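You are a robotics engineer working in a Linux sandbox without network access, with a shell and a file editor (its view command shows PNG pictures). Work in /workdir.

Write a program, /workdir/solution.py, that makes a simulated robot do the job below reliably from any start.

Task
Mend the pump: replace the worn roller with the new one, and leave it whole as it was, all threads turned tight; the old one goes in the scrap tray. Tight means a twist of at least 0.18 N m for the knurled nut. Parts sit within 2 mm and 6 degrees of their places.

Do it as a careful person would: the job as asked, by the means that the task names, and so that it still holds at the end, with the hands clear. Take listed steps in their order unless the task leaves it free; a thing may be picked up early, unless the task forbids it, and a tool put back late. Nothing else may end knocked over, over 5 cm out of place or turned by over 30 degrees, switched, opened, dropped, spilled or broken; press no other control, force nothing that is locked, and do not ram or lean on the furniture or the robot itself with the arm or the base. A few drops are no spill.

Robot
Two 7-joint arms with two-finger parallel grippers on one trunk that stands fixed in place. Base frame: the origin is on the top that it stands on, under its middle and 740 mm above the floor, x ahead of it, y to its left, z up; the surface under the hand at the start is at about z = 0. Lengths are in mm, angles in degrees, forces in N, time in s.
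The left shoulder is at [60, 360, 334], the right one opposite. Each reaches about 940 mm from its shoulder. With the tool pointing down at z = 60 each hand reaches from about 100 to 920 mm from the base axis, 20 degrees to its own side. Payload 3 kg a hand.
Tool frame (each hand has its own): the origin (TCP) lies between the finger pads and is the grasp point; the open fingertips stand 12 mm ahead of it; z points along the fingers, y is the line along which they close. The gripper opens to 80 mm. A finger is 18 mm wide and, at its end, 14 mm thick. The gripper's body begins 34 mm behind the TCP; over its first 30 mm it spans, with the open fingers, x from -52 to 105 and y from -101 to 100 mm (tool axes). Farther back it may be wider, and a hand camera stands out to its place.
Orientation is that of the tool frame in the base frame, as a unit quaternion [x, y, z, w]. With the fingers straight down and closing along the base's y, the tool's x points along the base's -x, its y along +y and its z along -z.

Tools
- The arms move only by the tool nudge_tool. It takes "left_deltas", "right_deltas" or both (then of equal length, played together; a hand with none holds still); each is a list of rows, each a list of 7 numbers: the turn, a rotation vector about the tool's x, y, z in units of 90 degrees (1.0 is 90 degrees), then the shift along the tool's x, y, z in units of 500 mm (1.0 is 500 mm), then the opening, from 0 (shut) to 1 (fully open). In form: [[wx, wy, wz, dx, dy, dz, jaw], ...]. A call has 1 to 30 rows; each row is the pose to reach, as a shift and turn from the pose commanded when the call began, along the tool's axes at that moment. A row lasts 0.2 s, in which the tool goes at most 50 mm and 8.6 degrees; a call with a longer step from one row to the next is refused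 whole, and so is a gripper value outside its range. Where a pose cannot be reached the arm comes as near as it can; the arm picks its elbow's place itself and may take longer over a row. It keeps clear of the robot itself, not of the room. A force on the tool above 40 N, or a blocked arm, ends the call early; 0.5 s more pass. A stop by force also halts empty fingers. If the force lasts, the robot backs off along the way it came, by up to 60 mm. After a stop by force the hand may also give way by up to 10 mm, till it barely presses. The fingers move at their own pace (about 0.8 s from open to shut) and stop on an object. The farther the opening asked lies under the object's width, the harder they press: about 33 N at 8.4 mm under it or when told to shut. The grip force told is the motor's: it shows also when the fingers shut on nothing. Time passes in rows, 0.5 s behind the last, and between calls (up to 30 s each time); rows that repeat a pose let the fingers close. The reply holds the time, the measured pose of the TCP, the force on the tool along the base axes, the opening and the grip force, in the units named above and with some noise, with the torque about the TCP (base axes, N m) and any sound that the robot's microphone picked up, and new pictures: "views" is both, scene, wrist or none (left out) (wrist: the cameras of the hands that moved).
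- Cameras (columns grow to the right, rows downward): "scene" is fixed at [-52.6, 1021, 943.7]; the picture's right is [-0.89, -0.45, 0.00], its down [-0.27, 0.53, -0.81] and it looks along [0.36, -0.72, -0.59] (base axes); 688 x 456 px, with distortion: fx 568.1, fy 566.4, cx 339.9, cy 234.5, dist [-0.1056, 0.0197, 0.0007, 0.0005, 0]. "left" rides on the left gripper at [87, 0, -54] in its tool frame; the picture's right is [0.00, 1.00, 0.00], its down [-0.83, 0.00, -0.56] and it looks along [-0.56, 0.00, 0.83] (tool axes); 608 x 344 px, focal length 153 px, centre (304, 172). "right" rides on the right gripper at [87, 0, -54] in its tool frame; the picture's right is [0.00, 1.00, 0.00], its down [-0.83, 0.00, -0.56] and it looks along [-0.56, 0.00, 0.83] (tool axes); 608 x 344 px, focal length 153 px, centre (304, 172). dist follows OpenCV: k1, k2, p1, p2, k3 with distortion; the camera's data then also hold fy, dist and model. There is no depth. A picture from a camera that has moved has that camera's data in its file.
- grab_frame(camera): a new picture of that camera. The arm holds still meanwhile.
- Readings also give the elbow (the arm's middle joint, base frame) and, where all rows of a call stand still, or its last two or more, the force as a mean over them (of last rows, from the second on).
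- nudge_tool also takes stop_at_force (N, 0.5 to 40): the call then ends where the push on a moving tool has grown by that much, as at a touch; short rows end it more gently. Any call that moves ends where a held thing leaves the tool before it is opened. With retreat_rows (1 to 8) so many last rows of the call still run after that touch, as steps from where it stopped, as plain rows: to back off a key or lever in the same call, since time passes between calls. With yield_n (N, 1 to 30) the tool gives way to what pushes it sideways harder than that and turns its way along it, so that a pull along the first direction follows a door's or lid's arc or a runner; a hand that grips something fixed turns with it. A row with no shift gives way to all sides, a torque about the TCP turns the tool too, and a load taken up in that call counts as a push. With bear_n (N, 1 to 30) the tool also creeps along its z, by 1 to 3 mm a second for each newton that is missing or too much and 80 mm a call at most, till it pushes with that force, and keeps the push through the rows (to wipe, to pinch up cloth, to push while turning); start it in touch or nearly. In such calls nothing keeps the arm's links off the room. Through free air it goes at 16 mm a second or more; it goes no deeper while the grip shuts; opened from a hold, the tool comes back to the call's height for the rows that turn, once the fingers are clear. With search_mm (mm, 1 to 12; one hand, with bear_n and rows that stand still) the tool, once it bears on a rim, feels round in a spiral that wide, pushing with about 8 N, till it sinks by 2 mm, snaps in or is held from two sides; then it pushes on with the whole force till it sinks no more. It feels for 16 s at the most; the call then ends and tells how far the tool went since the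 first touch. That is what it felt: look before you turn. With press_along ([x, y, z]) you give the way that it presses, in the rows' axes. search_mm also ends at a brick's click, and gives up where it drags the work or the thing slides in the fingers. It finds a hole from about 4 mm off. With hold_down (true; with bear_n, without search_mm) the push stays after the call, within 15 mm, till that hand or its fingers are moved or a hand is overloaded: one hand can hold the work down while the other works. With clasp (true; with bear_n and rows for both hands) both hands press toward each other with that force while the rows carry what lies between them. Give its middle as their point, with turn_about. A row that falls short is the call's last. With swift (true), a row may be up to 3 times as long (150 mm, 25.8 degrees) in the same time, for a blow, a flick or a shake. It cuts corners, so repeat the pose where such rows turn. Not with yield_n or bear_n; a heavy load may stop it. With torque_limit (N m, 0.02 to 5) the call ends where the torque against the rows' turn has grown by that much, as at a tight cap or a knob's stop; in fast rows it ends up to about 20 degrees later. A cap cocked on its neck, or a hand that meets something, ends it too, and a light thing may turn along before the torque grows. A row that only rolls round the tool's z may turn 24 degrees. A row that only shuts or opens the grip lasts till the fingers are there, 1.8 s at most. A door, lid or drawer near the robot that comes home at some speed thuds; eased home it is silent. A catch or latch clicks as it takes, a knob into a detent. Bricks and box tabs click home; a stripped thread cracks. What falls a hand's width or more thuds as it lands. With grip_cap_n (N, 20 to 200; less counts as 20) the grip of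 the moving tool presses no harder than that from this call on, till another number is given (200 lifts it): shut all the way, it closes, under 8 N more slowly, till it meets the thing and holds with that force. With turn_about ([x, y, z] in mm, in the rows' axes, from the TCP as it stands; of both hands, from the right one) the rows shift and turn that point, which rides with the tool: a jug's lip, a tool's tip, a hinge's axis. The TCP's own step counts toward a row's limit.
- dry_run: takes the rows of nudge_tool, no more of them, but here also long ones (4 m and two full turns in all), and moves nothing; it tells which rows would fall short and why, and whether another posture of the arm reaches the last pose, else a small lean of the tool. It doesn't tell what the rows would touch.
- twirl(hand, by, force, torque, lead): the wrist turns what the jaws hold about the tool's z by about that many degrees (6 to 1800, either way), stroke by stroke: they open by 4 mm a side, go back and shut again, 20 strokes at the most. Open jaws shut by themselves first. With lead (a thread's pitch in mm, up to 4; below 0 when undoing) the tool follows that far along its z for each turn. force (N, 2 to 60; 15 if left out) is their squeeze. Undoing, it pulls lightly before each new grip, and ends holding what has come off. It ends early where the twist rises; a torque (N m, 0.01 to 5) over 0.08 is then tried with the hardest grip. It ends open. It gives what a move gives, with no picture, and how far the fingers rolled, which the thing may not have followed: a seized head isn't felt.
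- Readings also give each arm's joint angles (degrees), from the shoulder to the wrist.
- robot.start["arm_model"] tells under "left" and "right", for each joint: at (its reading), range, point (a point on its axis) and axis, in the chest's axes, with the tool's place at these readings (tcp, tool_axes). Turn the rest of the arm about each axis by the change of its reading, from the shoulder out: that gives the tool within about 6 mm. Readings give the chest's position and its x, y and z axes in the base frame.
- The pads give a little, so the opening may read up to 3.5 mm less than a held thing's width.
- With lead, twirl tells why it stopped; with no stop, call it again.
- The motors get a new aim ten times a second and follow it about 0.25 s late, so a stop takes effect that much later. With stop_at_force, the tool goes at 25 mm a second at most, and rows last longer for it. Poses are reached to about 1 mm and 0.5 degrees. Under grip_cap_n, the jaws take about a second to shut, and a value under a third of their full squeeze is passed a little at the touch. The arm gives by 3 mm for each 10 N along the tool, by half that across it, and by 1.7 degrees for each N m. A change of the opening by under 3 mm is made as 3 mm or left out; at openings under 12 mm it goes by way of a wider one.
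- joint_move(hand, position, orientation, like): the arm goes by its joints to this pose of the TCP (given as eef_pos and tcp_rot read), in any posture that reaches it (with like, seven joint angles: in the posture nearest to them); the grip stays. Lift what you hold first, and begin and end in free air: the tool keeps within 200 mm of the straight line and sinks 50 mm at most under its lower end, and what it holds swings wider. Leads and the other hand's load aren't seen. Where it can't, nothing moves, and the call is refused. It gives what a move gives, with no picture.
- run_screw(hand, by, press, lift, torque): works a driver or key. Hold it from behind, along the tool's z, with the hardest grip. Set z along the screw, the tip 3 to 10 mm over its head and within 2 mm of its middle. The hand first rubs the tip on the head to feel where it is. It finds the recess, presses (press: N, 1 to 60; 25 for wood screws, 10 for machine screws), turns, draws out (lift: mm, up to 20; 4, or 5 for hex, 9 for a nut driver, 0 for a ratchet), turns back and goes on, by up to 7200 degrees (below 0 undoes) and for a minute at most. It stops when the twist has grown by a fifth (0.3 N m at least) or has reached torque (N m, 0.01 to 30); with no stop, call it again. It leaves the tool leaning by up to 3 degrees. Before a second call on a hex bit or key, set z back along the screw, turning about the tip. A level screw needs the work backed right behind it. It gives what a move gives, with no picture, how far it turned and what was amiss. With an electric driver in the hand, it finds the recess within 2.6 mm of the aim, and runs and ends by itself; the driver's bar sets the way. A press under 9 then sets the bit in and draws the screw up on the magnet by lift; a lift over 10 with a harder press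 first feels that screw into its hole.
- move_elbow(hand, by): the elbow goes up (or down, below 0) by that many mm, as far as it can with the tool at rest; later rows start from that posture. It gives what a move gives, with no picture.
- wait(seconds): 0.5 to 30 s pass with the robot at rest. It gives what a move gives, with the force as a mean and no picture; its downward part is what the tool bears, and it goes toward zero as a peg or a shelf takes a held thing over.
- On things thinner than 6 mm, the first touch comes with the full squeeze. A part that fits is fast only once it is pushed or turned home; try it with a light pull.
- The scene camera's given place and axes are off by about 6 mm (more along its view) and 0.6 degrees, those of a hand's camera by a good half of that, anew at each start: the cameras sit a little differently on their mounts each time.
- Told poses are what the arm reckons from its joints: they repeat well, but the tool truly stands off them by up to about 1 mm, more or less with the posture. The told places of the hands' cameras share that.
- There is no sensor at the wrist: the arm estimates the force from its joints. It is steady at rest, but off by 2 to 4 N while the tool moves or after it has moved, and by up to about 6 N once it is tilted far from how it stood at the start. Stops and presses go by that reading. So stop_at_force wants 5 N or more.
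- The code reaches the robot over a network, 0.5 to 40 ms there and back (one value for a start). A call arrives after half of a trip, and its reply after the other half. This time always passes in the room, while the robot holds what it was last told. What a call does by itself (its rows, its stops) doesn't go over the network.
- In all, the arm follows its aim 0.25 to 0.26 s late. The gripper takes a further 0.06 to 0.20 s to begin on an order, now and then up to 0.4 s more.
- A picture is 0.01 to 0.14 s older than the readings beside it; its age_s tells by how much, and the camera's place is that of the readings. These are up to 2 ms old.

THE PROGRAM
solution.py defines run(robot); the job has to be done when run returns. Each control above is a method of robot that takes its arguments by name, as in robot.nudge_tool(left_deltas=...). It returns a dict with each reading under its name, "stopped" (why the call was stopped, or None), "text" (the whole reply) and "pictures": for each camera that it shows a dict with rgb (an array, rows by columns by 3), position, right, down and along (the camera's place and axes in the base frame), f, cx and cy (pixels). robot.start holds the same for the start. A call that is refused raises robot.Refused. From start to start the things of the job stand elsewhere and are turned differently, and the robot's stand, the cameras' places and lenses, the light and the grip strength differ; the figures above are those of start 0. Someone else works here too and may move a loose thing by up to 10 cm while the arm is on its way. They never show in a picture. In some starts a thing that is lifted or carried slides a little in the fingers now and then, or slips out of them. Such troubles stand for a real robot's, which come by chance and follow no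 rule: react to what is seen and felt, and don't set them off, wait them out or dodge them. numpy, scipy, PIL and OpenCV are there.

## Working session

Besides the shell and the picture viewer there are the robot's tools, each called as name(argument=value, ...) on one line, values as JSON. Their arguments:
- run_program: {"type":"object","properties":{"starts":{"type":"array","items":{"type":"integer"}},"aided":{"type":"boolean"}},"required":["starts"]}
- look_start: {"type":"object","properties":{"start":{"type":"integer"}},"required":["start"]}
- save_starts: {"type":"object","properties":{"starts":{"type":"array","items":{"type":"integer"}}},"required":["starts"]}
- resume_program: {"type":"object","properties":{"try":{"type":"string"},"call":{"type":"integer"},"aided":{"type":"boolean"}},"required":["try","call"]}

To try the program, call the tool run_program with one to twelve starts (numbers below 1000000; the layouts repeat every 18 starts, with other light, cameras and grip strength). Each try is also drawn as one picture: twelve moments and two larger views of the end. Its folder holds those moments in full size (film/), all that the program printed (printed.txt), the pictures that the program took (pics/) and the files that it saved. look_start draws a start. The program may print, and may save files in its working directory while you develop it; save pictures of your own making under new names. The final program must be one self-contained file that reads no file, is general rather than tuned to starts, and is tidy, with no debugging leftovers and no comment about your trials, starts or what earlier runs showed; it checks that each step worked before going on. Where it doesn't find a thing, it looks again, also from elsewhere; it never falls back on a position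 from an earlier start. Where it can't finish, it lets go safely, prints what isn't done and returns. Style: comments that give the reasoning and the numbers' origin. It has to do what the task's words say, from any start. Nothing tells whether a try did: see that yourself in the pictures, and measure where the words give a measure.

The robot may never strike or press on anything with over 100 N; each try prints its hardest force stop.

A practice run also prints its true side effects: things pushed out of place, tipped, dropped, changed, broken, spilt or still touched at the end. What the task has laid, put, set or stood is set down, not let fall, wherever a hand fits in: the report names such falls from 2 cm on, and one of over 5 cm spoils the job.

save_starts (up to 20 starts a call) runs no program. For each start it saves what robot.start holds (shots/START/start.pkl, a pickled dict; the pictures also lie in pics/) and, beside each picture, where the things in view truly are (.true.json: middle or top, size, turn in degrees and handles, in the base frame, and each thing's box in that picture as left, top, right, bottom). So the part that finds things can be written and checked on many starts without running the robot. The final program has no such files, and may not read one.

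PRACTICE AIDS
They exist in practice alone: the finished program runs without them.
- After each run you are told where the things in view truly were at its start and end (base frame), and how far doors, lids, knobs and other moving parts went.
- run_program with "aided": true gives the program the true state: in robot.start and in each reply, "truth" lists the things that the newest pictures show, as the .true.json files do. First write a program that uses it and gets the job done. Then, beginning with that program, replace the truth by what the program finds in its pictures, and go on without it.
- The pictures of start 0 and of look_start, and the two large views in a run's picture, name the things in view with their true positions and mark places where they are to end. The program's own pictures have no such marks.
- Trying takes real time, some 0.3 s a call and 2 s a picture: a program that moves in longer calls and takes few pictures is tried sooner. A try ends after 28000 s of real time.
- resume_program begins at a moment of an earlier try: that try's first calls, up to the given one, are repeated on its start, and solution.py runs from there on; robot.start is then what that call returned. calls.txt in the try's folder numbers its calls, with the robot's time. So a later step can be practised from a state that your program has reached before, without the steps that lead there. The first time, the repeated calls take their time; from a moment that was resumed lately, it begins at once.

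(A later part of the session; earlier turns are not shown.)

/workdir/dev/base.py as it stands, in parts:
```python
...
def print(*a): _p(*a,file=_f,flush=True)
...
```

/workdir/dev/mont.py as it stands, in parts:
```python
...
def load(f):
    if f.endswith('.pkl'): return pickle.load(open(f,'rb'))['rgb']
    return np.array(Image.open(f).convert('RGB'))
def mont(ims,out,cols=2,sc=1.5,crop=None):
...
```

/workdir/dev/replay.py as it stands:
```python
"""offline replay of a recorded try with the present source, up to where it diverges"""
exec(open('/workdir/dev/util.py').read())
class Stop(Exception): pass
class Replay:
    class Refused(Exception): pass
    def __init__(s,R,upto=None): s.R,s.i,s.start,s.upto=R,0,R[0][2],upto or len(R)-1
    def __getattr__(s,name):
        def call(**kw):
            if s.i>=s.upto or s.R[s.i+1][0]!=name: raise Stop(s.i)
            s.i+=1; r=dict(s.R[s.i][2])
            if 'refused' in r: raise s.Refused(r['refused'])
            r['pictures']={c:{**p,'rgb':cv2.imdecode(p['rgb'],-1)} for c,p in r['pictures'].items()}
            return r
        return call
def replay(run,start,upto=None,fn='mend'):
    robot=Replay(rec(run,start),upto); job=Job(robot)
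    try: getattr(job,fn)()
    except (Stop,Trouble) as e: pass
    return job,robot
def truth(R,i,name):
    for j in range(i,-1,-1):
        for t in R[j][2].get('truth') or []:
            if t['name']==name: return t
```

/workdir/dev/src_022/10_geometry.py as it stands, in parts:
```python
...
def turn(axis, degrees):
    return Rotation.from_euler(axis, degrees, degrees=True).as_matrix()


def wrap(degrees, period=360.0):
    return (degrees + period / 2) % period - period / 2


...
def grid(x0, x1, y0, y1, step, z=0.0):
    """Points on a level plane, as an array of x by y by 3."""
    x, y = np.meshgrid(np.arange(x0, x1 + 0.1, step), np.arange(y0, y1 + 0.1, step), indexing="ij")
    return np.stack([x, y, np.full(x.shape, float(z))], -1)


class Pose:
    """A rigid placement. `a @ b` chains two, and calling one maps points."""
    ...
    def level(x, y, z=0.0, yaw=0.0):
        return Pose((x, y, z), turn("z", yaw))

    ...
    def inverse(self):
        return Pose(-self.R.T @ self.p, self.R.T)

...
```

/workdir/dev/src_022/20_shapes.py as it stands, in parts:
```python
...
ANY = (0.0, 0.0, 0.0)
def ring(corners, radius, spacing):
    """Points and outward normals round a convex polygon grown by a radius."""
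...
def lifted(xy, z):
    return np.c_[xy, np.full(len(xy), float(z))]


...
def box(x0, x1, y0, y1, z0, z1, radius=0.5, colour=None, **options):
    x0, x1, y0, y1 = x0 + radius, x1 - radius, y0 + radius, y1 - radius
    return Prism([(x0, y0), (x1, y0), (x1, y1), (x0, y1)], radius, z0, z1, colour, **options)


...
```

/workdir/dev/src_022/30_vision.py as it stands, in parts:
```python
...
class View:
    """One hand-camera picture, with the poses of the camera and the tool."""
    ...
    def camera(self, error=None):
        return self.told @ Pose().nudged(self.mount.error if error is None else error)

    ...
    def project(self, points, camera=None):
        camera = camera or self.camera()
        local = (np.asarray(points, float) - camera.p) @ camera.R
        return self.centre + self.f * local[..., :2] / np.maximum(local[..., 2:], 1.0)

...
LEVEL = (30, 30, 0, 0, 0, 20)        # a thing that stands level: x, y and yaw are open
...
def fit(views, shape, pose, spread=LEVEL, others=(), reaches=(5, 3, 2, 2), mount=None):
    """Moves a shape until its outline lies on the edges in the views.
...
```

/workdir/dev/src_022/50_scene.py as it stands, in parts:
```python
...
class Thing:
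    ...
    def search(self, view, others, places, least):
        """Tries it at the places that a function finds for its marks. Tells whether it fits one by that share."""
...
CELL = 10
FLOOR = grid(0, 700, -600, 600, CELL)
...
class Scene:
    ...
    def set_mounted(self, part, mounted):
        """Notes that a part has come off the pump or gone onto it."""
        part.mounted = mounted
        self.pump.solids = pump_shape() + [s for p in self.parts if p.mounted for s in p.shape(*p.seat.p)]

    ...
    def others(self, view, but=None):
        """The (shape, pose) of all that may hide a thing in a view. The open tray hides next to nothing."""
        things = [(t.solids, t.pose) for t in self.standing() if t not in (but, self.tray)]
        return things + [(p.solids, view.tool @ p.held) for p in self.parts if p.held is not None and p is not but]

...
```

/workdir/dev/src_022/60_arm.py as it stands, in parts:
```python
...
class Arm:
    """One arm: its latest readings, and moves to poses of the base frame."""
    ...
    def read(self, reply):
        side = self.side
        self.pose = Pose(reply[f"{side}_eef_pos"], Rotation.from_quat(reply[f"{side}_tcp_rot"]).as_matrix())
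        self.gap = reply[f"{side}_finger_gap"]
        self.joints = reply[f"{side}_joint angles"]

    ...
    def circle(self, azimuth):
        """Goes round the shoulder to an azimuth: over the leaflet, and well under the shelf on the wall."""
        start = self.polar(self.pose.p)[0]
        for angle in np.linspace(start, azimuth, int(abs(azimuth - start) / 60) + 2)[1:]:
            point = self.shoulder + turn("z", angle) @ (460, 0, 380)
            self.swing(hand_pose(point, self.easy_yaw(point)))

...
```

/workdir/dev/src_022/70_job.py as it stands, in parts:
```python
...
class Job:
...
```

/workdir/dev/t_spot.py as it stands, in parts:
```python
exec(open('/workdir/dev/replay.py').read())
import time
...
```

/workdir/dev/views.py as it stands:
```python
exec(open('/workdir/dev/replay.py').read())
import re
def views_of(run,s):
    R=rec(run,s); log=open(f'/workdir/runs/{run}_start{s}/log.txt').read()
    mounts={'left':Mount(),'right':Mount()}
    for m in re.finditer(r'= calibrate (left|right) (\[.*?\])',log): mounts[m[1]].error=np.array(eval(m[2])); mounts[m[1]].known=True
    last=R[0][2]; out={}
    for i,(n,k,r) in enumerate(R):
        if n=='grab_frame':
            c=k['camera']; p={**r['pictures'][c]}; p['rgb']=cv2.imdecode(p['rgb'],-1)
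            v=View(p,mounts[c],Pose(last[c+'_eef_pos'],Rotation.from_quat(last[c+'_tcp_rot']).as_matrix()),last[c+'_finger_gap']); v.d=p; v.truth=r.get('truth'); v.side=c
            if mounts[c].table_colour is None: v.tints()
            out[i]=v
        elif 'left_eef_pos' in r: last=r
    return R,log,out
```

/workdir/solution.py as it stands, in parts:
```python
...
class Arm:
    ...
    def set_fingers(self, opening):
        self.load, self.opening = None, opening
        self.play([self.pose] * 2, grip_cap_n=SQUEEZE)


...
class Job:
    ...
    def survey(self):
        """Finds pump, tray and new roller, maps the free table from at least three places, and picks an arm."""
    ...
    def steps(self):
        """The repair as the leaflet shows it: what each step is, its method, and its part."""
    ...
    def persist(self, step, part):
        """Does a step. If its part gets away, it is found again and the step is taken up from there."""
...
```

View /tmp/m.png

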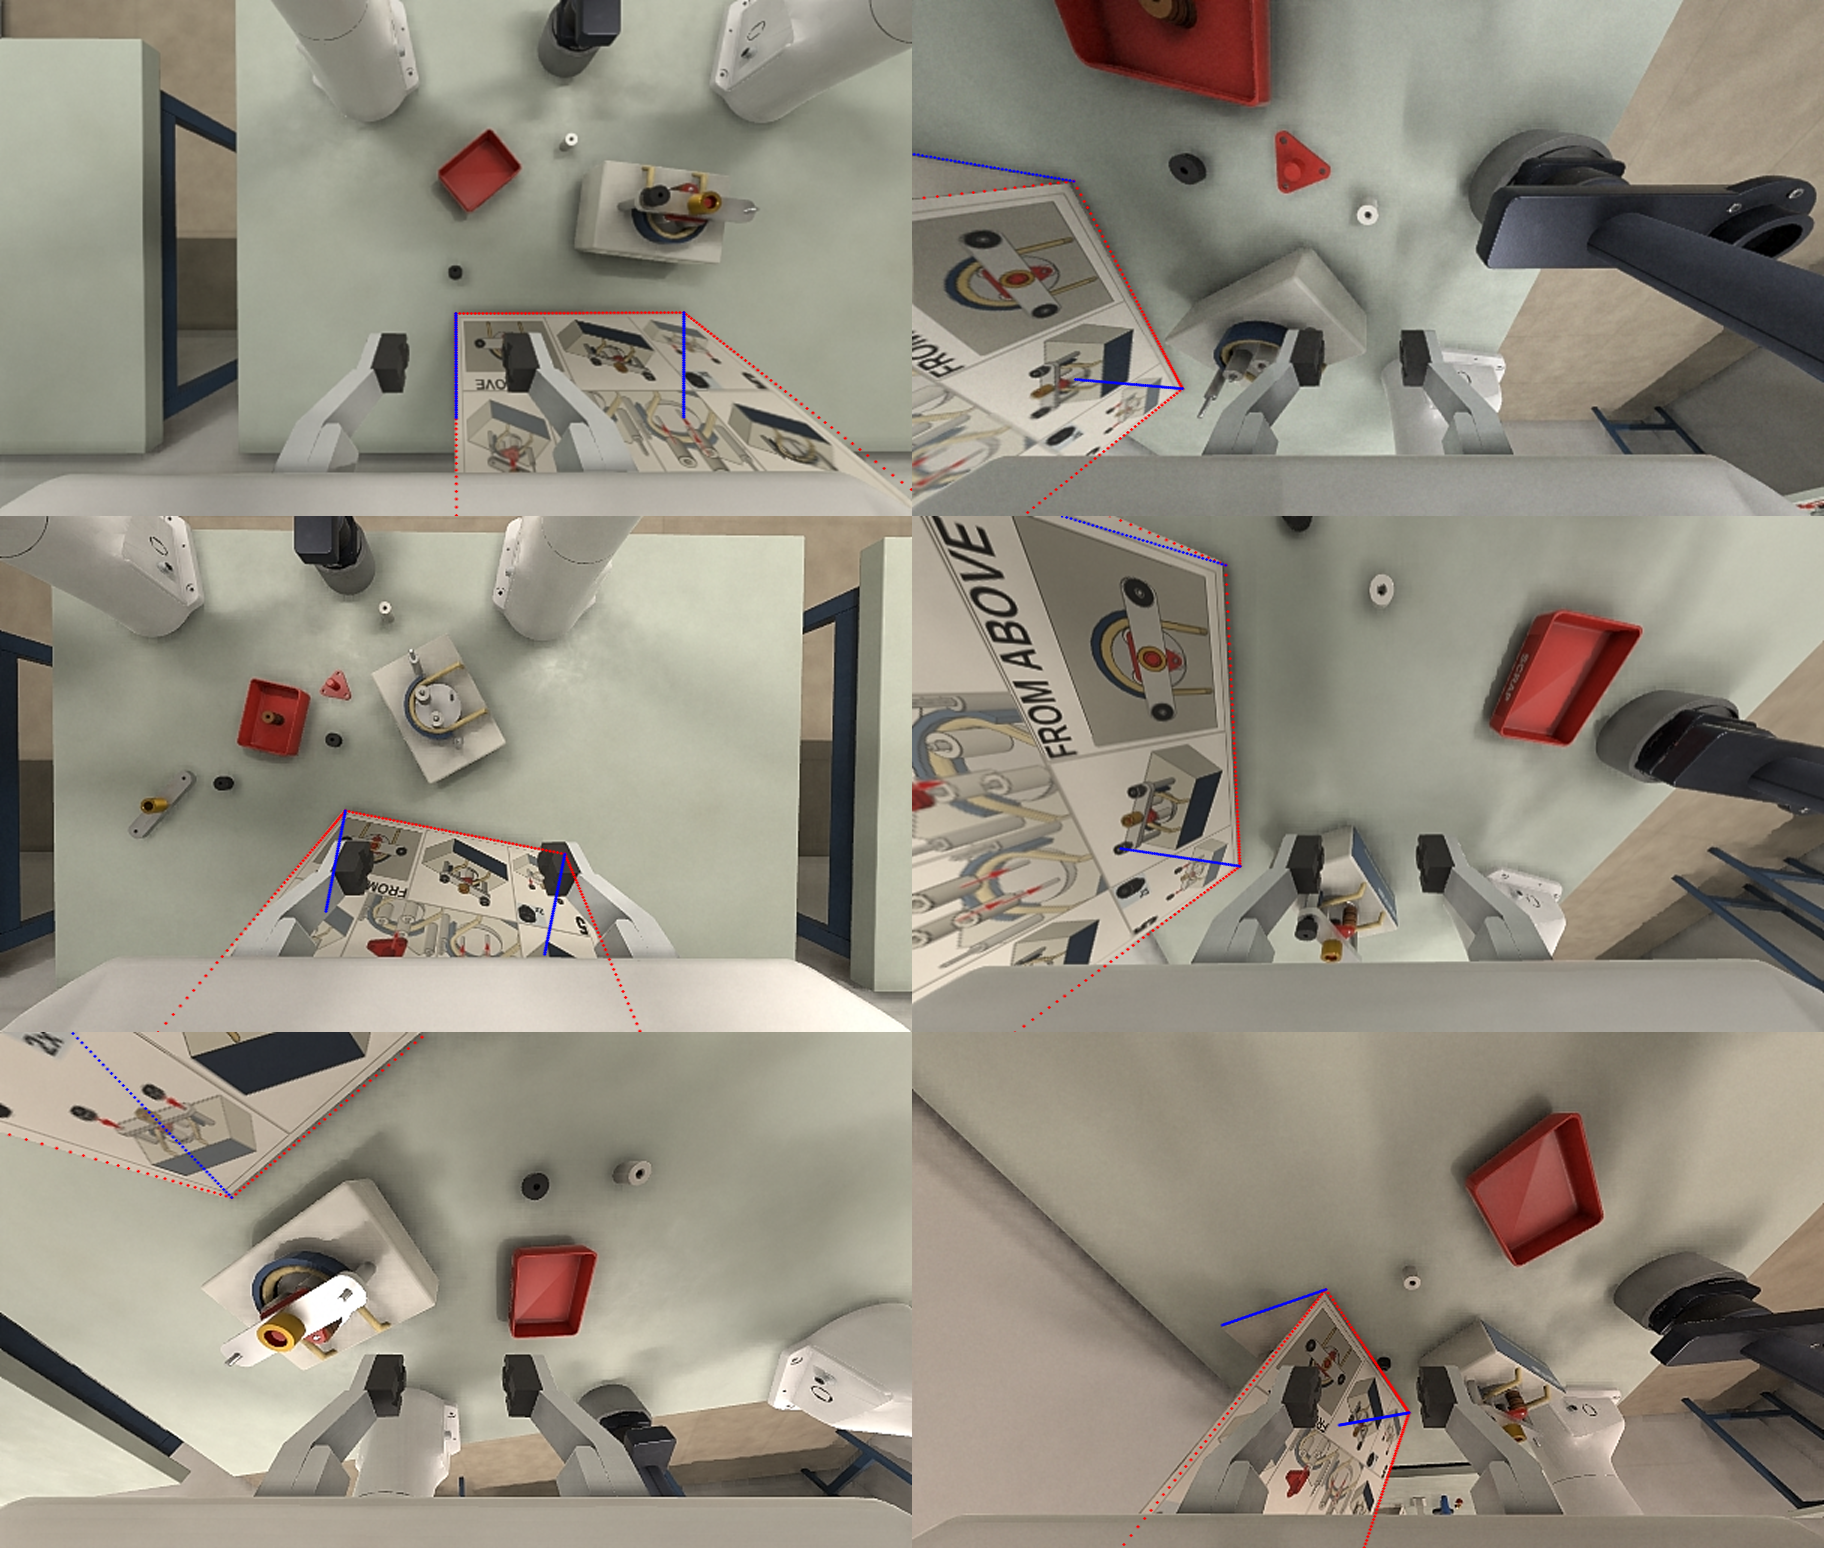

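```bash
cd /workdir && python3 - <<'E'
import glob,re
for f in sorted(glob.glob('runs/0*_start*/log.txt')):
    if f[5:8]<'013': continue
    L=open(f).read().split('\n')
    for i,l in enumerate(L):
        if 'slipped out' in l:
            prev=[x for x in L[max(0,i-6):i] if re.search(r' \. ',x)]
            p=re.sub(r' +',' ',prev[-1])[:75] if prev else ''
            nx=[re.sub(r' +',' ',x) for x in L[i:i+25] if '= search' in x and 'True' in x or '= lift_of' in x]
            nx=re.sub(r'.*= (search|lift_of)','',nx[0])[:80].split(']')[0] if nx else ''
            print(f[5:-8],l.split('Lost the ')[-1][:14],'|',p,'|',nx[-38:])
E
```

```text
017_start46 239  388.8     | 239 388.8 . nudge r 15 stop=8.0 [ 520.2 -100.4 108. ] y75.3 t1.2 F [-1.9 -0 | 
018_start62 worn roller sl | 356 603.6 . joint l 0 [221.6 -99. 214.7] y2.4 t0.5 F [ 1.6 1. -0.7] Tz -0.0 | ew359 True [219.1 -100.0 0.0 y0.0 t0.0
018_start64 knurled nut 1  | 145 247.2 . nudge r 16 stop=8.0 [220.1 38. 114.2] y83.6 t14.8 F [ 0.2 1.9 - | iew149 True [754.4 333.8 0.0 y0.0 t0.0
019_start76 knurled nut 1  | 108 183.1 . joint r 0 [259. 161. 213.9] y59.4 t0.7 F [ 1.2 -0.7 1.4] Tz 0.0 | iew111 True [259.2 160.4 0.0 y0.0 t0.0
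019_start76 bridge slipped | 335 548.6 . nudge r 5 [220.1 120.4 51.6] y56.9 t0.2 F [ 0.6 0.3 -0.1] Tz -0 | w339 True [220.3 120.7 0.0 y146.1 t0.0
019_start80 knurled nut 1  |  99 155.2 . nudge l 3 [399.2 219.8 180.3] y-97.5 t0.2 F [ 0.1 -0.2 1.5] Tz  | iew102 True [398.4 219.0 0.0 y0.0 t0.0
019_start80 knurled nut 1  | 115 182.0 . nudge l 16 stop=8.0 [400.6 220.3 118.7] y-97.2 t0.8 F [-0.1 -0. | iew119 True [387.9 237.9 0.0 y0.0 t0.0
019_start81 roller plate s | 233 371.8 . nudge l 3 [ 399.5 -178.4 179.6] y-102.7 t0.1 F [0.2 0. 0.7] Tz  | w236 True [368.9 -184.3 0.0 y41.0 t0.0
020_start84 bridge slipped | 211 339.7 . nudge l 2 [299.4 28.8 215.6] y-19.2 t0.3 F [0.9 0.9 0.4] Tz -0. |  0.04
020_start85 roller plate s | 340 550.4 . nudge r 7 [ 518.7 -379. 180.4] y48.1 t0.2 F [-0.9 -0.5 -1.5] Tz | w343 True [491.8 -270.9 0.0 y90.0 t0.0
020_start85 roller plate s | 380 614.0 . joint r 0 [ 525.3 -216.6 337.2] y-255.9 t1.5 F [-0.3 -1.1 -0.7] | 
020_start87 bridge slipped | 218 354.6 . nudge r 2 [276.9 173.4 162. ] y-241.7 t0.1 F [ 0.1 -0.1 -2.1] T |  0.15
020_start90 knurled nut 1  | 117 189.4 . nudge r 16 stop=8.0 [440.7 279. 61. ] y-255.7 t0.3 F [ 1.1 -1.8 | iew121 True [440.5 277.3 0.0 y0.0 t0.0
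020_start92 bridge slipped | 397 624.8 . nudge r 5 [ 420. -340.7 52.5] y48.7 t0.2 F [-1.4 0.7 0.4] Tz -0 | 401 True [417.0 -344.3 0.0 y140.1 t0.0
020_start93 knurled nut 1  | 118 183.0 . nudge r 16 stop=8.0 [341.4 321.5 137.3] y-127.5 t0.3 F [0. 0.2  | iew122 True [340.8 320.6 0.0 y0.0 t0.0
022_start111 roller plate s | 250 403.9 . nudge r 15 stop=8.0 [ 439.9 -439.7 96. ] y33.1 t1.1 F [-0.7 0.6 | w254 True [428.9 -461.1 0.0 y56.2 t0.0
022_start114 knurled nut 1  | 114 182.0 . joint r 0 [202.3 -12.3 216.7] y59.1 t0.1 F [-0.7 0. -1.5] Tz -0 | iew117 True [203.8 -11.3 0.0 y0.0 t0.0
022_start115 bridge slipped | 216 355.9 . nudge r 5 stop=30 [208.7 54.5 155.5] y-183.2 t0.0 F [ 0. -0.8 1 |  0.10
023_start126 worn roller sl | 330 532.6 . nudge l 5 [288.2 -19.9 46.7] y-123.2 t24.8 F [-0.9 1.9 0.2] Tz  | 4 True [276.1 -19.9 10.5 y-112.8 t90.0
023_start127 worn roller sl | 405 682.2 . nudge l 7 [380.3 520.6 213.8] y-258.4 t50.3 F [-1.2 1.1 -1.3] T | 
```

```bash
cd /workdir && cat dev/ed.py && cat > dev/t_leaf2.py <<'E'
exec(open('/workdir/dev/replay.py').read())
from multiprocessing import Pool
import time
def truth_of(s):
    d=json.load(open(glob.glob(f'/workdir/shots/{s%18}/pics/*scene*.true.json')[0]))
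    L=d if isinstance(d,list) else d.get('things') or d
    return [t for t in L if t['name']=='leaflet'][0]
def one(a):
    run,s=a
    views=[]; l0=Job.lookouts
    def lk(self):
        for v in l0(self): views.append(v); yield v
    Job.lookouts=lk
    u0=Job.use
    def use(self,arm): raise Stop()
    Job.use=use
    job,robot=replay(run,s,None,'survey'); Job.lookouts=l0; Job.use=u0
    sc=job.scene; t0=time.time()
    best=[]
    for yaw in range(-45,46,3):
        x,y,_=np.moveaxis(Pose.level(0,0,0,-yaw)(grid(-260,260,-260,260,CELL)),2,0)
        under=(x>0)&(x<100)&(abs(y)<210)
        around=(x>-40)&(x<100)&(abs(y)<250)&~under
        score=cv2.filter2D(sc.free.astype(np.float32),-1,around-1.0*under,borderType=cv2.BORDER_CONSTANT)
        best.append((score.max(),yaw,FLOOR.reshape(-1,3)[score.argmax()]))
    _,yaw,p=max(best,key=lambda b:b[0])
    t=truth_of(s); T=Pose.level(*t['centre'][:2],0,t['yaw']+90)@Pose((-96,0,0))
    g=Pose.level(*p,yaw); out=f'{run} {s} n{len(views)} coarse {(T.inverse()@g).p[:2]} {wrap(yaw-T.yaw):.0f}'
    L=Pose(R=turn('y',-63))
    shape=[box(0,297,-210,210,-1,0,colour=ANY,spacing=8)]
    po,sh=fit(views,shape,g@L,LEVEL,sc.others(views[0]),(9,7,5,3,2,2))
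    d=T.inverse()@po@L.inverse()
    return out+f' fine {d.p[:2]} {d.yaw:.1f} share {sh:.2f} {time.time()-t0:.1f}s'
A=[(f[5:8],int(f.split('start')[1])) for f in sorted(glob.glob('runs/02[123]_start*'))]
with Pool(4) as P:
    for r in P.imap(one,A): print(r)
E
nproc; python3 dev/t_leaf2.py
```

```text
S='/workdir/src/50_scene.py'; A='/workdir/src/60_arm.py'; J='/workdir/src/70_job.py'; M='/workdir/src/40_models.py'; V='/workdir/src/30_vision.py'
def sub(path, old, new):
    s=open(path).read(); assert s.count(old)==1, (path, s.count(old), old[:60]); open(path,'w').write(s.replace(old,new))
def between(path, a, b, new):
    s=open(path).read(); i=s.index(a); j=s.index(b,i); open(path,'w').write(s[:i]+new+s[j:])
2
021 100 n3 coarse [-1.11  1.78] 2 fine [-0.75 -4.76] 0.5 share 0.95 0.2s
021 101 n3 coarse [4.33 2.5 ] 1 fine [4.22 1.45] 0.1 share 0.78 0.3s
021 102 n3 coarse [ 6.73 -0.51] 1 fine [ 9.22 -1.72] 2.2 share 0.73 0.1s
021 103 n3 coarse [  9. -10.] 3 fine [ 7.5 -3.5] 2.3 share 0.71 0.1s
021 104 n3 coarse [3.42 3.66] 2 fine [ 4.07 -6.69] -0.1 share 0.94 0.2s
021 105 n3 coarse [-1.81 10.53] -1 fine [-2.34  2.06] -0.1 share 0.89 0.2s
021 106 n3 coarse [-1.12 -8.57] 1 fine [ 3.24 -7.94] 2.6 share 0.70 0.2s
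021 107 n3 coarse [2.67 1.76] 0 fine [0.18 4.57] 0.2 share 0.94 0.2s
021 96 n3 coarse [7.04 9.72] 0 fine [ 4.56 11.34] -0.2 share 0.85 0.2s
021 97 n3 coarse [ 6. -7.] 3 fine [ 1.89 -3.36] 0.6 share 0.95 0.2s
021 98 n3 coarse [ 0.99 -1.32] -1 fine [-0.01  2.02] 0.1 share 0.91 0.2s
021 99 n3 coarse [3.01 1.62] 2 fine [ 0.94 -3.08] 0.6 share 0.92 0.2s
022 108 n3 coarse [ 7.01 12.72] 1 fine [ 1.16 13.87] 0.0 share 0.84 0.2s
022 109 n3 coarse [-4.36 -3.51] 2 fine [ -3.69 -11.01] 0.6 share 0.88 0.1s
022 110 n3 coarse [-0.27 18.42] 0 fine [ 4.64 15.74] -2.1 share 0.67 0.3s
022 111 n3 coarse [  9.82 -12.59] -1 fine [ 3.95 -2.56] -0.3 share 0.97 0.2s
022 112 n3 coarse [-6.66  5.85] 1 fine [-3.49  3.2 ] 0.4 share 0.90 0.2s
022 113 n3 coarse [ 0.09 -4.35] 2 fine [ 2.39 -2.33] 0.8 share 0.88 0.1s
022 114 n3 coarse [-0.67 -2.14] 3 fine [ 2.98 -1.68] -0.2 share 0.89 0.2s
022 115 n3 coarse [-4. -7.] 0 fine [ 1.19 -3.31] 0.9 share 0.93 0.1s
022 116 n3 coarse [ 0.99 -1.32] -1 fine [ 1.94 -0.5 ] 0.3 share 0.83 0.2s
022 117 n3 coarse [3.01 1.62] 2 fine [3.74 0.28] 0.4 share 0.88 0.2s
022 118 n3 coarse [-1.11  1.78] 2 fine [ 2.67 -3.08] 0.6 share 0.92 0.2s
022 119 n3 coarse [ 0.91 -6.89] 1 fine [ 2.85 -7.14] 2.5 share 0.59 0.2s
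023 120 n3 coarse [-3.12 -2.25] 1 fine [ 5.67 -4.99] 1.8 share 0.67 0.2s
023 121 n3 coarse [-1. 10.] -3 fine [ 9.6 -1. ] 0.9 share 0.76 0.1s
023 122 n3 coarse [3.42 3.66] 2 fine [3.13 2.97] -0.2 share 0.84 0.1s
023 123 n3 coarse [0.1  0.71] -1 fine [ 0.32 -2.8 ] -0.5 share 0.85 0.2s
023 124 n3 coarse [-1.12 -8.57] 1 fine [ 4.85 -2.57] 0.9 share 0.81 0.2s
023 125 n3 coarse [ 1.63 -8.18] 0 fine [-0.35  1.56] -0.2 share 0.81 0.2s
023 126 n3 coarse [10.27  3.27] 1 fine [2.43 1.49] 0.4 share 0.90 0.3s
023 127 n3 coarse [ 5.38 -5.76] 2 fine [ 4.31 -3.79] 0.7 share 0.89 0.2s
023 128 n3 coarse [-2.35  8.64] 0 fine [ 9.67 13.19] -2.8 share 0.68 0.2s
023 129 n3 coarse [11.04 -2.67] -1 fine [ 6.95 -3.76] 0.1 share 0.96 0.2s
023 130 n3 coarse [ 4.01 -3.42] 1 fine [-0.88 -5.41] 0.1 share 0.94 0.1s
023 131 n3 coarse [9.74 5.99] -1 fine [ 5.05 -2.53] 0.4 share 0.92 0.1s
```

```bash
cd /workdir && cat > dev/t_leaf3.py <<'E'
exec(open('/workdir/dev/replay.py').read())
from multiprocessing import Pool
def truth_of(s):
    d=json.load(open(glob.glob(f'/workdir/shots/{s%18}/pics/*scene*.true.json')[0]))
    L=d if isinstance(d,list) else d.get('things') or d
    return [t for t in L if t['name']=='leaflet'][0]
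def one(a):
    run,s=a
    views=[]; l0=Arm.look
    def lk(self):
        v=l0(self); views.append(v); return v
    Arm.look=lk
    job,robot=replay(run,s,None,'survey'); Arm.look=l0
    sc=job.scene; best=[]
    for yaw in range(-45,46,3):
        x,y,_=np.moveaxis(Pose.level(0,0,0,-yaw)(grid(-260,260,-260,260,CELL)),2,0)
        under=(x>0)&(x<100)&(abs(y)<210)
        around=(x>-40)&(x<100)&(abs(y)<250)&~under
        score=cv2.filter2D(sc.free.astype(np.float32),-1,around-1.0*under,borderType=cv2.BORDER_CONSTANT)
        best.append((score.max(),yaw,FLOOR.reshape(-1,3)[score.argmax()]))
    _,yaw,p=max(best,key=lambda b:b[0])
    t=truth_of(s); T=Pose.level(*t['centre'][:2],0,t['yaw']+90)@Pose((-96,0,0))
    g=Pose.level(*p,yaw); res=[]
    good=[v for v in views if v.mount.known]
    others=[(sc.pump.solids,sc.pump.pose)]
    for col in (ANY,(1.5,-3,1.5),(2,-2.6,1.2)):
      for lean in (63,62):
        L=Pose(R=turn('y',-lean))
        shape=[box(0,297,-210,210,-1,0,colour=col,spacing=8)]
        po,sh=fit(good,shape,g@L,LEVEL,others,(12,9,7,5,3,2,2))
        d=T.inverse()@po@L.inverse(); res.append([*d.p[:2],d.yaw,sh])
    return res
A=[(f[5:8],int(f.split('start')[1])) for f in sorted(glob.glob('runs/02[123]_start*'))]
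with Pool(2) as P: r=np.array(P.map(one,A))
print('mean',r.mean(0)); print('std',r.std(0)); print('max',abs(r).max(0)); print('min share',r[...,3].min(0))
E
time python3 dev/t_leaf3.py
```

```text
mean [[ 4.03  0.86  0.37  0.74]
 [ 4.14  1.33  0.37  0.75]
 [ 1.3  -0.47  0.58  0.19]
 [ 0.79 -0.28  0.56  0.2 ]
 [ 2.75  0.49  0.16  0.7 ]
 [ 2.62  0.69  0.2   0.7 ]]
std [[2.48 5.01 0.82 0.09]
 [2.68 4.85 0.81 0.1 ]
 [4.7  1.8  1.54 0.08]
 [4.78 1.72 1.59 0.08]
 [1.33 2.01 0.45 0.1 ]
 [1.34 1.94 0.52 0.11]]
max [[10.13 15.99  2.28  0.9 ]
 [10.06 15.82  2.21  0.92]
 [23.64  6.54  6.96  0.34]
 [23.44  6.64  7.09  0.34]
 [ 6.31  9.64  1.27  0.9 ]
 [ 6.07  9.47  2.12  0.91]]
min share [0.55 0.56 0.03 0.03 0.51 0.52]
real	3m27.692s
user	6m18.909s
sys	0m2.032s
```

```bash
cd /workdir && cat > dev/t_post.py <<'E'
exec(open('/workdir/dev/views.py').read())
ims=[]
for s,ids in [(123,(385,393)),(130,(120,)),(128,(117,))]:
    R,log,V=views_of('023',s)
    for i in ids:
        v=V[i]; im=cv2.resize(v.d['rgb'],None,fx=1.5,fy=1.5,interpolation=cv2.INTER_CUBIC)
        def pts(P,c):
            P=np.array(P,float); ok=(P-v.camera().p)@v.camera().R[:,2]>20
            for p in (v.project(P[ok])+.5)*1.5-.5:
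                if abs(p).max()<3000: cv2.circle(im,(int(p[0]*16),int(p[1]*16)),14,c,-1,cv2.LINE_AA,4)
        for z,c in ((0,(255,0,0)),(60,(0,255,0)),(120,(0,255,255)),(200,(255,255,0))): pts(lifted(ring([(0,0)],50,4)[0],z),c)
        for y in (360,-360):
            for z,c in ((0,(255,0,0)),(60,(0,255,0)),(200,(255,255,0))): pts(lifted(ring([(60,y)],105,6)[0],z),c)
        ims.append(im); print(v.camera().p)
mont(ims,'/tmp/m.png',2,1)
E
python3 dev/t_post.py
```

```text
[153.83 -71.58 234.35]
[244.58  15.63 235.24]
[354.71 -36.4  275.57]
[ 359.18 -261.06  258.46]
```

View /tmp/m.png

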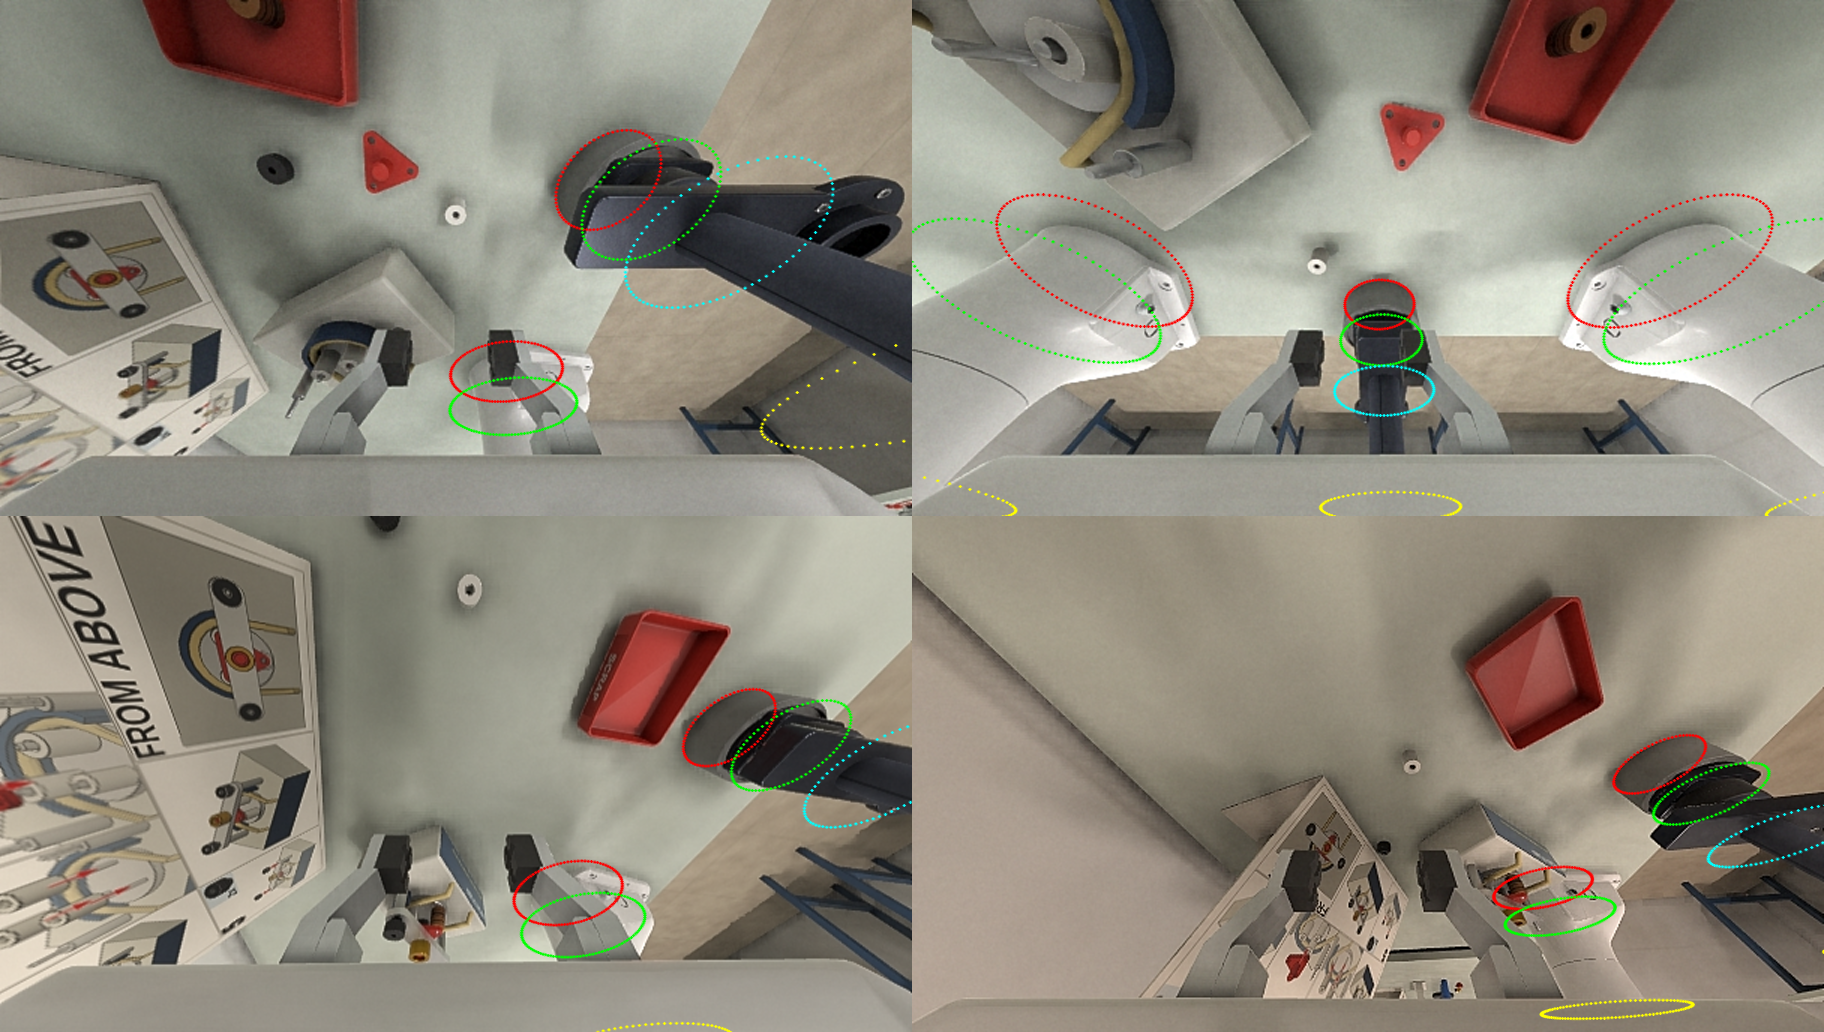

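```bash
cd /workdir && diff -r src dev/src_022 && cat > dev/mkstates.py <<'E'
"""replays tries with the source they ran with, and saves the scene's state at each picture"""
import sys,glob,pickle,re,os
import numpy as np
from multiprocessing import Pool
def one(a):
    run,s=a; d=f'/workdir/runs/{run}_start{s}'
    src=open(d+'/solution.py').read().split('# ======================= development hooks')[0]
    G={}; exec(compile(src,'old','exec'),G); cv2=G['cv2']
    R=[]
    with open(d+'/record.pkl','rb') as f:
        while True:
            try: R.append(pickle.load(f))
            except EOFError: break
    drops={int(l.split()[0]) for l in open(d+'/log.txt') if ' DROP ' in l}
    class Stop(Exception): pass
    class Rob:
        class Refused(Exception): pass
        i=0; start=R[0][2]
        def __getattr__(s,name):
            def call(**kw):
                if s.i>=len(R)-1 or R[s.i+1][0]!=name: raise Stop()
                s.i+=1; r=dict(R[s.i][2])
                if 'refused' in r: raise s.Refused(r['refused'])
                r['pictures']={c:{**p,'rgb':cv2.imdecode(p['rgb'],-1)} for c,p in r['pictures'].items()}
                return r
            return call
    rob=Rob(); Arm,Job=G['Arm'],G['Job']; job=Job(rob); out={}
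    P=lambda p: None if p is None else (p.p.copy(),p.R.copy())
    sw=Arm.swing
    def swing(self,goal):
        sw(self,goal)
        if rob.i in drops: self.set_fingers(60); raise G['Lost']('drop')
    Arm.swing=swing; l0=Arm.look
    def state(arm):
        sc=job.scene
        return dict(side=arm.side,error=arm.mount.error.copy(),known=arm.mount.known,colour=arm.mount.table_colour,tool=P(arm.pose),gap=arm.gap,joints=arm.joints,
            pump=P(sc.pump.pose),tray=P(sc.tray.pose),free=np.packbits(sc.free),parts=[(P(p.pose),p.mounted,P(p.held),p.fallen) for p in sc.parts])
    def look(self):
        v=l0(self); out[rob.i]=state(self); return v
    Arm.look=look
    try:
        job.survey()
        for st in job.steps(): job.persist(*st[1:])
    except (Stop,G['Trouble']): pass
    out['end']=state(job.arm)
    pickle.dump(out,open(d+'/states.pkl','wb'))
    return run,s,rob.i,len(R),len(out)
A=[(f[5:8],int(f.split('start')[1])) for r in sys.argv[1:] for f in sorted(glob.glob(f'runs/{r}_start*'))]
with Pool(2) as p:
    for r in p.imap(one,A): print(r,flush=True)
E
export OMP_NUM_THREADS=1 OPENBLAS_NUM_THREADS=1; time python3 dev/mkstates.py 023 022
```

```text
('023', 120, 198, 202, 16)
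('023', 121, 150, 156, 21)
('023', 122, 267, 272, 23)
('023', 123, 423, 429, 56)
('023', 124, 734, 740, 77)
('023', 125, 330, 334, 38)
('023', 126, 512, 520, 66)
('023', 127, 387, 412, 47)
('023', 128, 147, 153, 20)
('023', 129, 335, 339, 39)
('023', 130, 149, 154, 20)
('023', 131, 475, 482, 64)
('022', 108, 627, 633, 61)
('022', 109, 604, 610, 55)
('022', 110, 662, 668, 64)
('022', 111, 645, 651, 64)
('022', 112, 588, 594, 54)
('022', 113, 629, 635, 61)
('022', 114, 630, 636, 53)
('022', 115, 581, 587, 52)
('022', 116, 569, 575, 51)
('022', 117, 565, 571, 50)
('022', 118, 592, 598, 54)
('022', 119, 630, 636, 62)
real	3m43.160s
user	6m56.802s
sys	0m9.100s
```

```bash
cd /workdir && cat > dev/states.py <<'E'
"""scene states saved by mkstates.py, rebuilt with the present source"""
exec(open('/workdir/dev/views.py').read())
def leaflet_truth(s):
    d=json.load(open(glob.glob(f'/workdir/shots/{s%18}/pics/*scene*.true.json')[0]))
    L=d if isinstance(d,list) else d.get('things') or d
    t=[t for t in L if t['name']=='leaflet'][0]
    return Pose.level(*t['centre'][:2],0,t['yaw']+90)@Pose((-93.5,0,0))
def states(run,s): return pickle.load(open(f'/workdir/runs/{run}_start{s}/states.pkl','rb'))
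def rebuild(R,st,i,s):
    class Rob:
        start=R[0][2]
    job=Job(Rob()); sc=job.scene; d=st[i]; P=lambda p: None if p is None else Pose(*p)
    sc.pump.pose,sc.tray.pose=P(d['pump']),P(d['tray']); sc.free=np.unpackbits(d['free'])[:sc.free.size].reshape(sc.free.shape)>0
    for p,(pose,mounted,held,fallen) in zip(sc.parts,d['parts']): p.pose,p.held,p.fallen=P(pose),P(held),fallen; sc.set_mounted(p,mounted)
    arm=job.arm=job.arms[d['side']=='right']; arm.mount.error,arm.mount.known,arm.mount.table_colour=d['error'],d['known'],d['colour']
    arm.pose,arm.gap,arm.joints=P(d['tool']),d['gap'],d['joints']
    if 'LEANING' in globals(): sc.leaflet=leaflet_truth(s)@LEANING
    v=None
    if i!='end':
        p={**R[i][2]['pictures'][arm.side]}; p['rgb']=cv2.imdecode(p['rgb'],-1)
        v=View(p,arm.mount,arm.pose,arm.gap); v.d=p; v.truth=R[i][2].get('truth')
    return job,v
E
cat > dev/t_leaf4.py <<'E'
exec(open('/workdir/dev/states.py').read())
for run,s in [(f[5:8],int(f.split('start')[1])) for f in sorted(glob.glob('runs/02[23]_start*'))]:
    st=states(run,s); k=sorted(i for i in st if i!='end')[3]
    free=np.unpackbits(st[k]['free'])[:71*121].reshape(71,121).astype(np.float32); T=leaflet_truth(s); o=f'{s} far {FLOOR[free>0][:,0].max()} '
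    for w in (1,3):
        S=[]
        for yaw in range(-45,46,3):
            x,y,_=np.moveaxis(Pose.level(0,0,0,-yaw)(grid(-260,260,-260,260,CELL)),2,0)
            under=(x>0)&(x<100)&(abs(y)<210)
            around=(x>-40)&(x<100)&(abs(y)<250)
            K=np.where(under,-1,around*np.where(x>0,w,1)).astype(np.float32)
            S.append(cv2.filter2D(free,-1,K,borderType=cv2.BORDER_REPLICATE))
        S=np.array(S).max(0); d=np.linalg.norm(FLOOR-T.p,axis=2)
        o+=f' | w{w} true {S[d<25].max():.0f} other {S[d>80].max():.0f} at {FLOOR[d>80][S[d>80].argmax()][:2]}'
    print(o)
E
python3 dev/t_leaf4.py
```

```text
108 far 700.0  | w1 true 241 other 186 at [ 540. -350.] | w3 true 357 other 295 at [ 490. -240.]
109 far 700.0  | w1 true 235 other 178 at [450. 330.] | w3 true 329 other 283 at [510. 170.]
110 far 700.0  | w1 true 239 other 208 at [460. 410.] | w3 true 373 other 355 at [460. 410.]
111 far 700.0  | w1 true 229 other 190 at [ 550. -160.] | w3 true 312 other 349 at [ 630. -350.]
112 far 700.0  | w1 true 226 other 220 at [600. 460.] | w3 true 315 other 354 at [600. 460.]
113 far 700.0  | w1 true 252 other 163 at [540. -90.] | w3 true 399 other 293 at [640. 120.]
114 far 700.0  | w1 true 226 other 201 at [490. 280.] | w3 true 328 other 286 at [590. 150.]
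115 far 700.0  | w1 true 233 other 204 at [510. 230.] | w3 true 331 other 294 at [600.  20.]
116 far 700.0  | w1 true 246 other 223 at [ 600. -350.] | w3 true 352 other 344 at [ 590. -340.]
117 far 700.0  | w1 true 242 other 204 at [510. 210.] | w3 true 340 other 288 at [590.  10.]
118 far 700.0  | w1 true 236 other 195 at [490. 260.] | w3 true 338 other 323 at [550. 480.]
119 far 700.0  | w1 true 253 other 186 at [480. 360.] | w3 true 379 other 296 at [470. 360.]
120 far 700.0  | w1 true 253 other 163 at [ 640. -450.] | w3 true 393 other 319 at [ 640. -450.]
121 far 700.0  | w1 true 250 other 169 at [480.  90.] | w3 true 394 other 298 at [570. 150.]
122 far 700.0  | w1 true 247 other 189 at [510. 310.] | w3 true 361 other 287 at [510. 310.]
123 far 700.0  | w1 true 236 other 197 at [510. 290.] | w3 true 336 other 294 at [600. 130.]
124 far 700.0  | w1 true 258 other 169 at [ 690. -490.] | w3 true 386 other 279 at [450.  90.]
125 far 700.0  | w1 true 259 other 161 at [ 560. -100.] | w3 true 389 other 294 at [640. 130.]
126 far 700.0  | w1 true 237 other 197 at [ 550. -360.] | w3 true 347 other 288 at [ 510. -270.]
127 far 700.0  | w1 true 234 other 187 at [450. 330.] | w3 true 322 other 281 at [450. 330.]
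128 far 700.0  | w1 true 241 other 190 at [470. 430.] | w3 true 368 other 287 at [470.  70.]
129 far 700.0  | w1 true 230 other 202 at [ 550. -150.] | w3 true 318 other 348 at [ 640. -360.]
130 far 700.0  | w1 true 217 other 211 at [600. 440.] | w3 true 319 other 349 at [600. 440.]
131 far 700.0  | w1 true 256 other 154 at [550. -90.] | w3 true 398 other 299 at [640. 120.]
```

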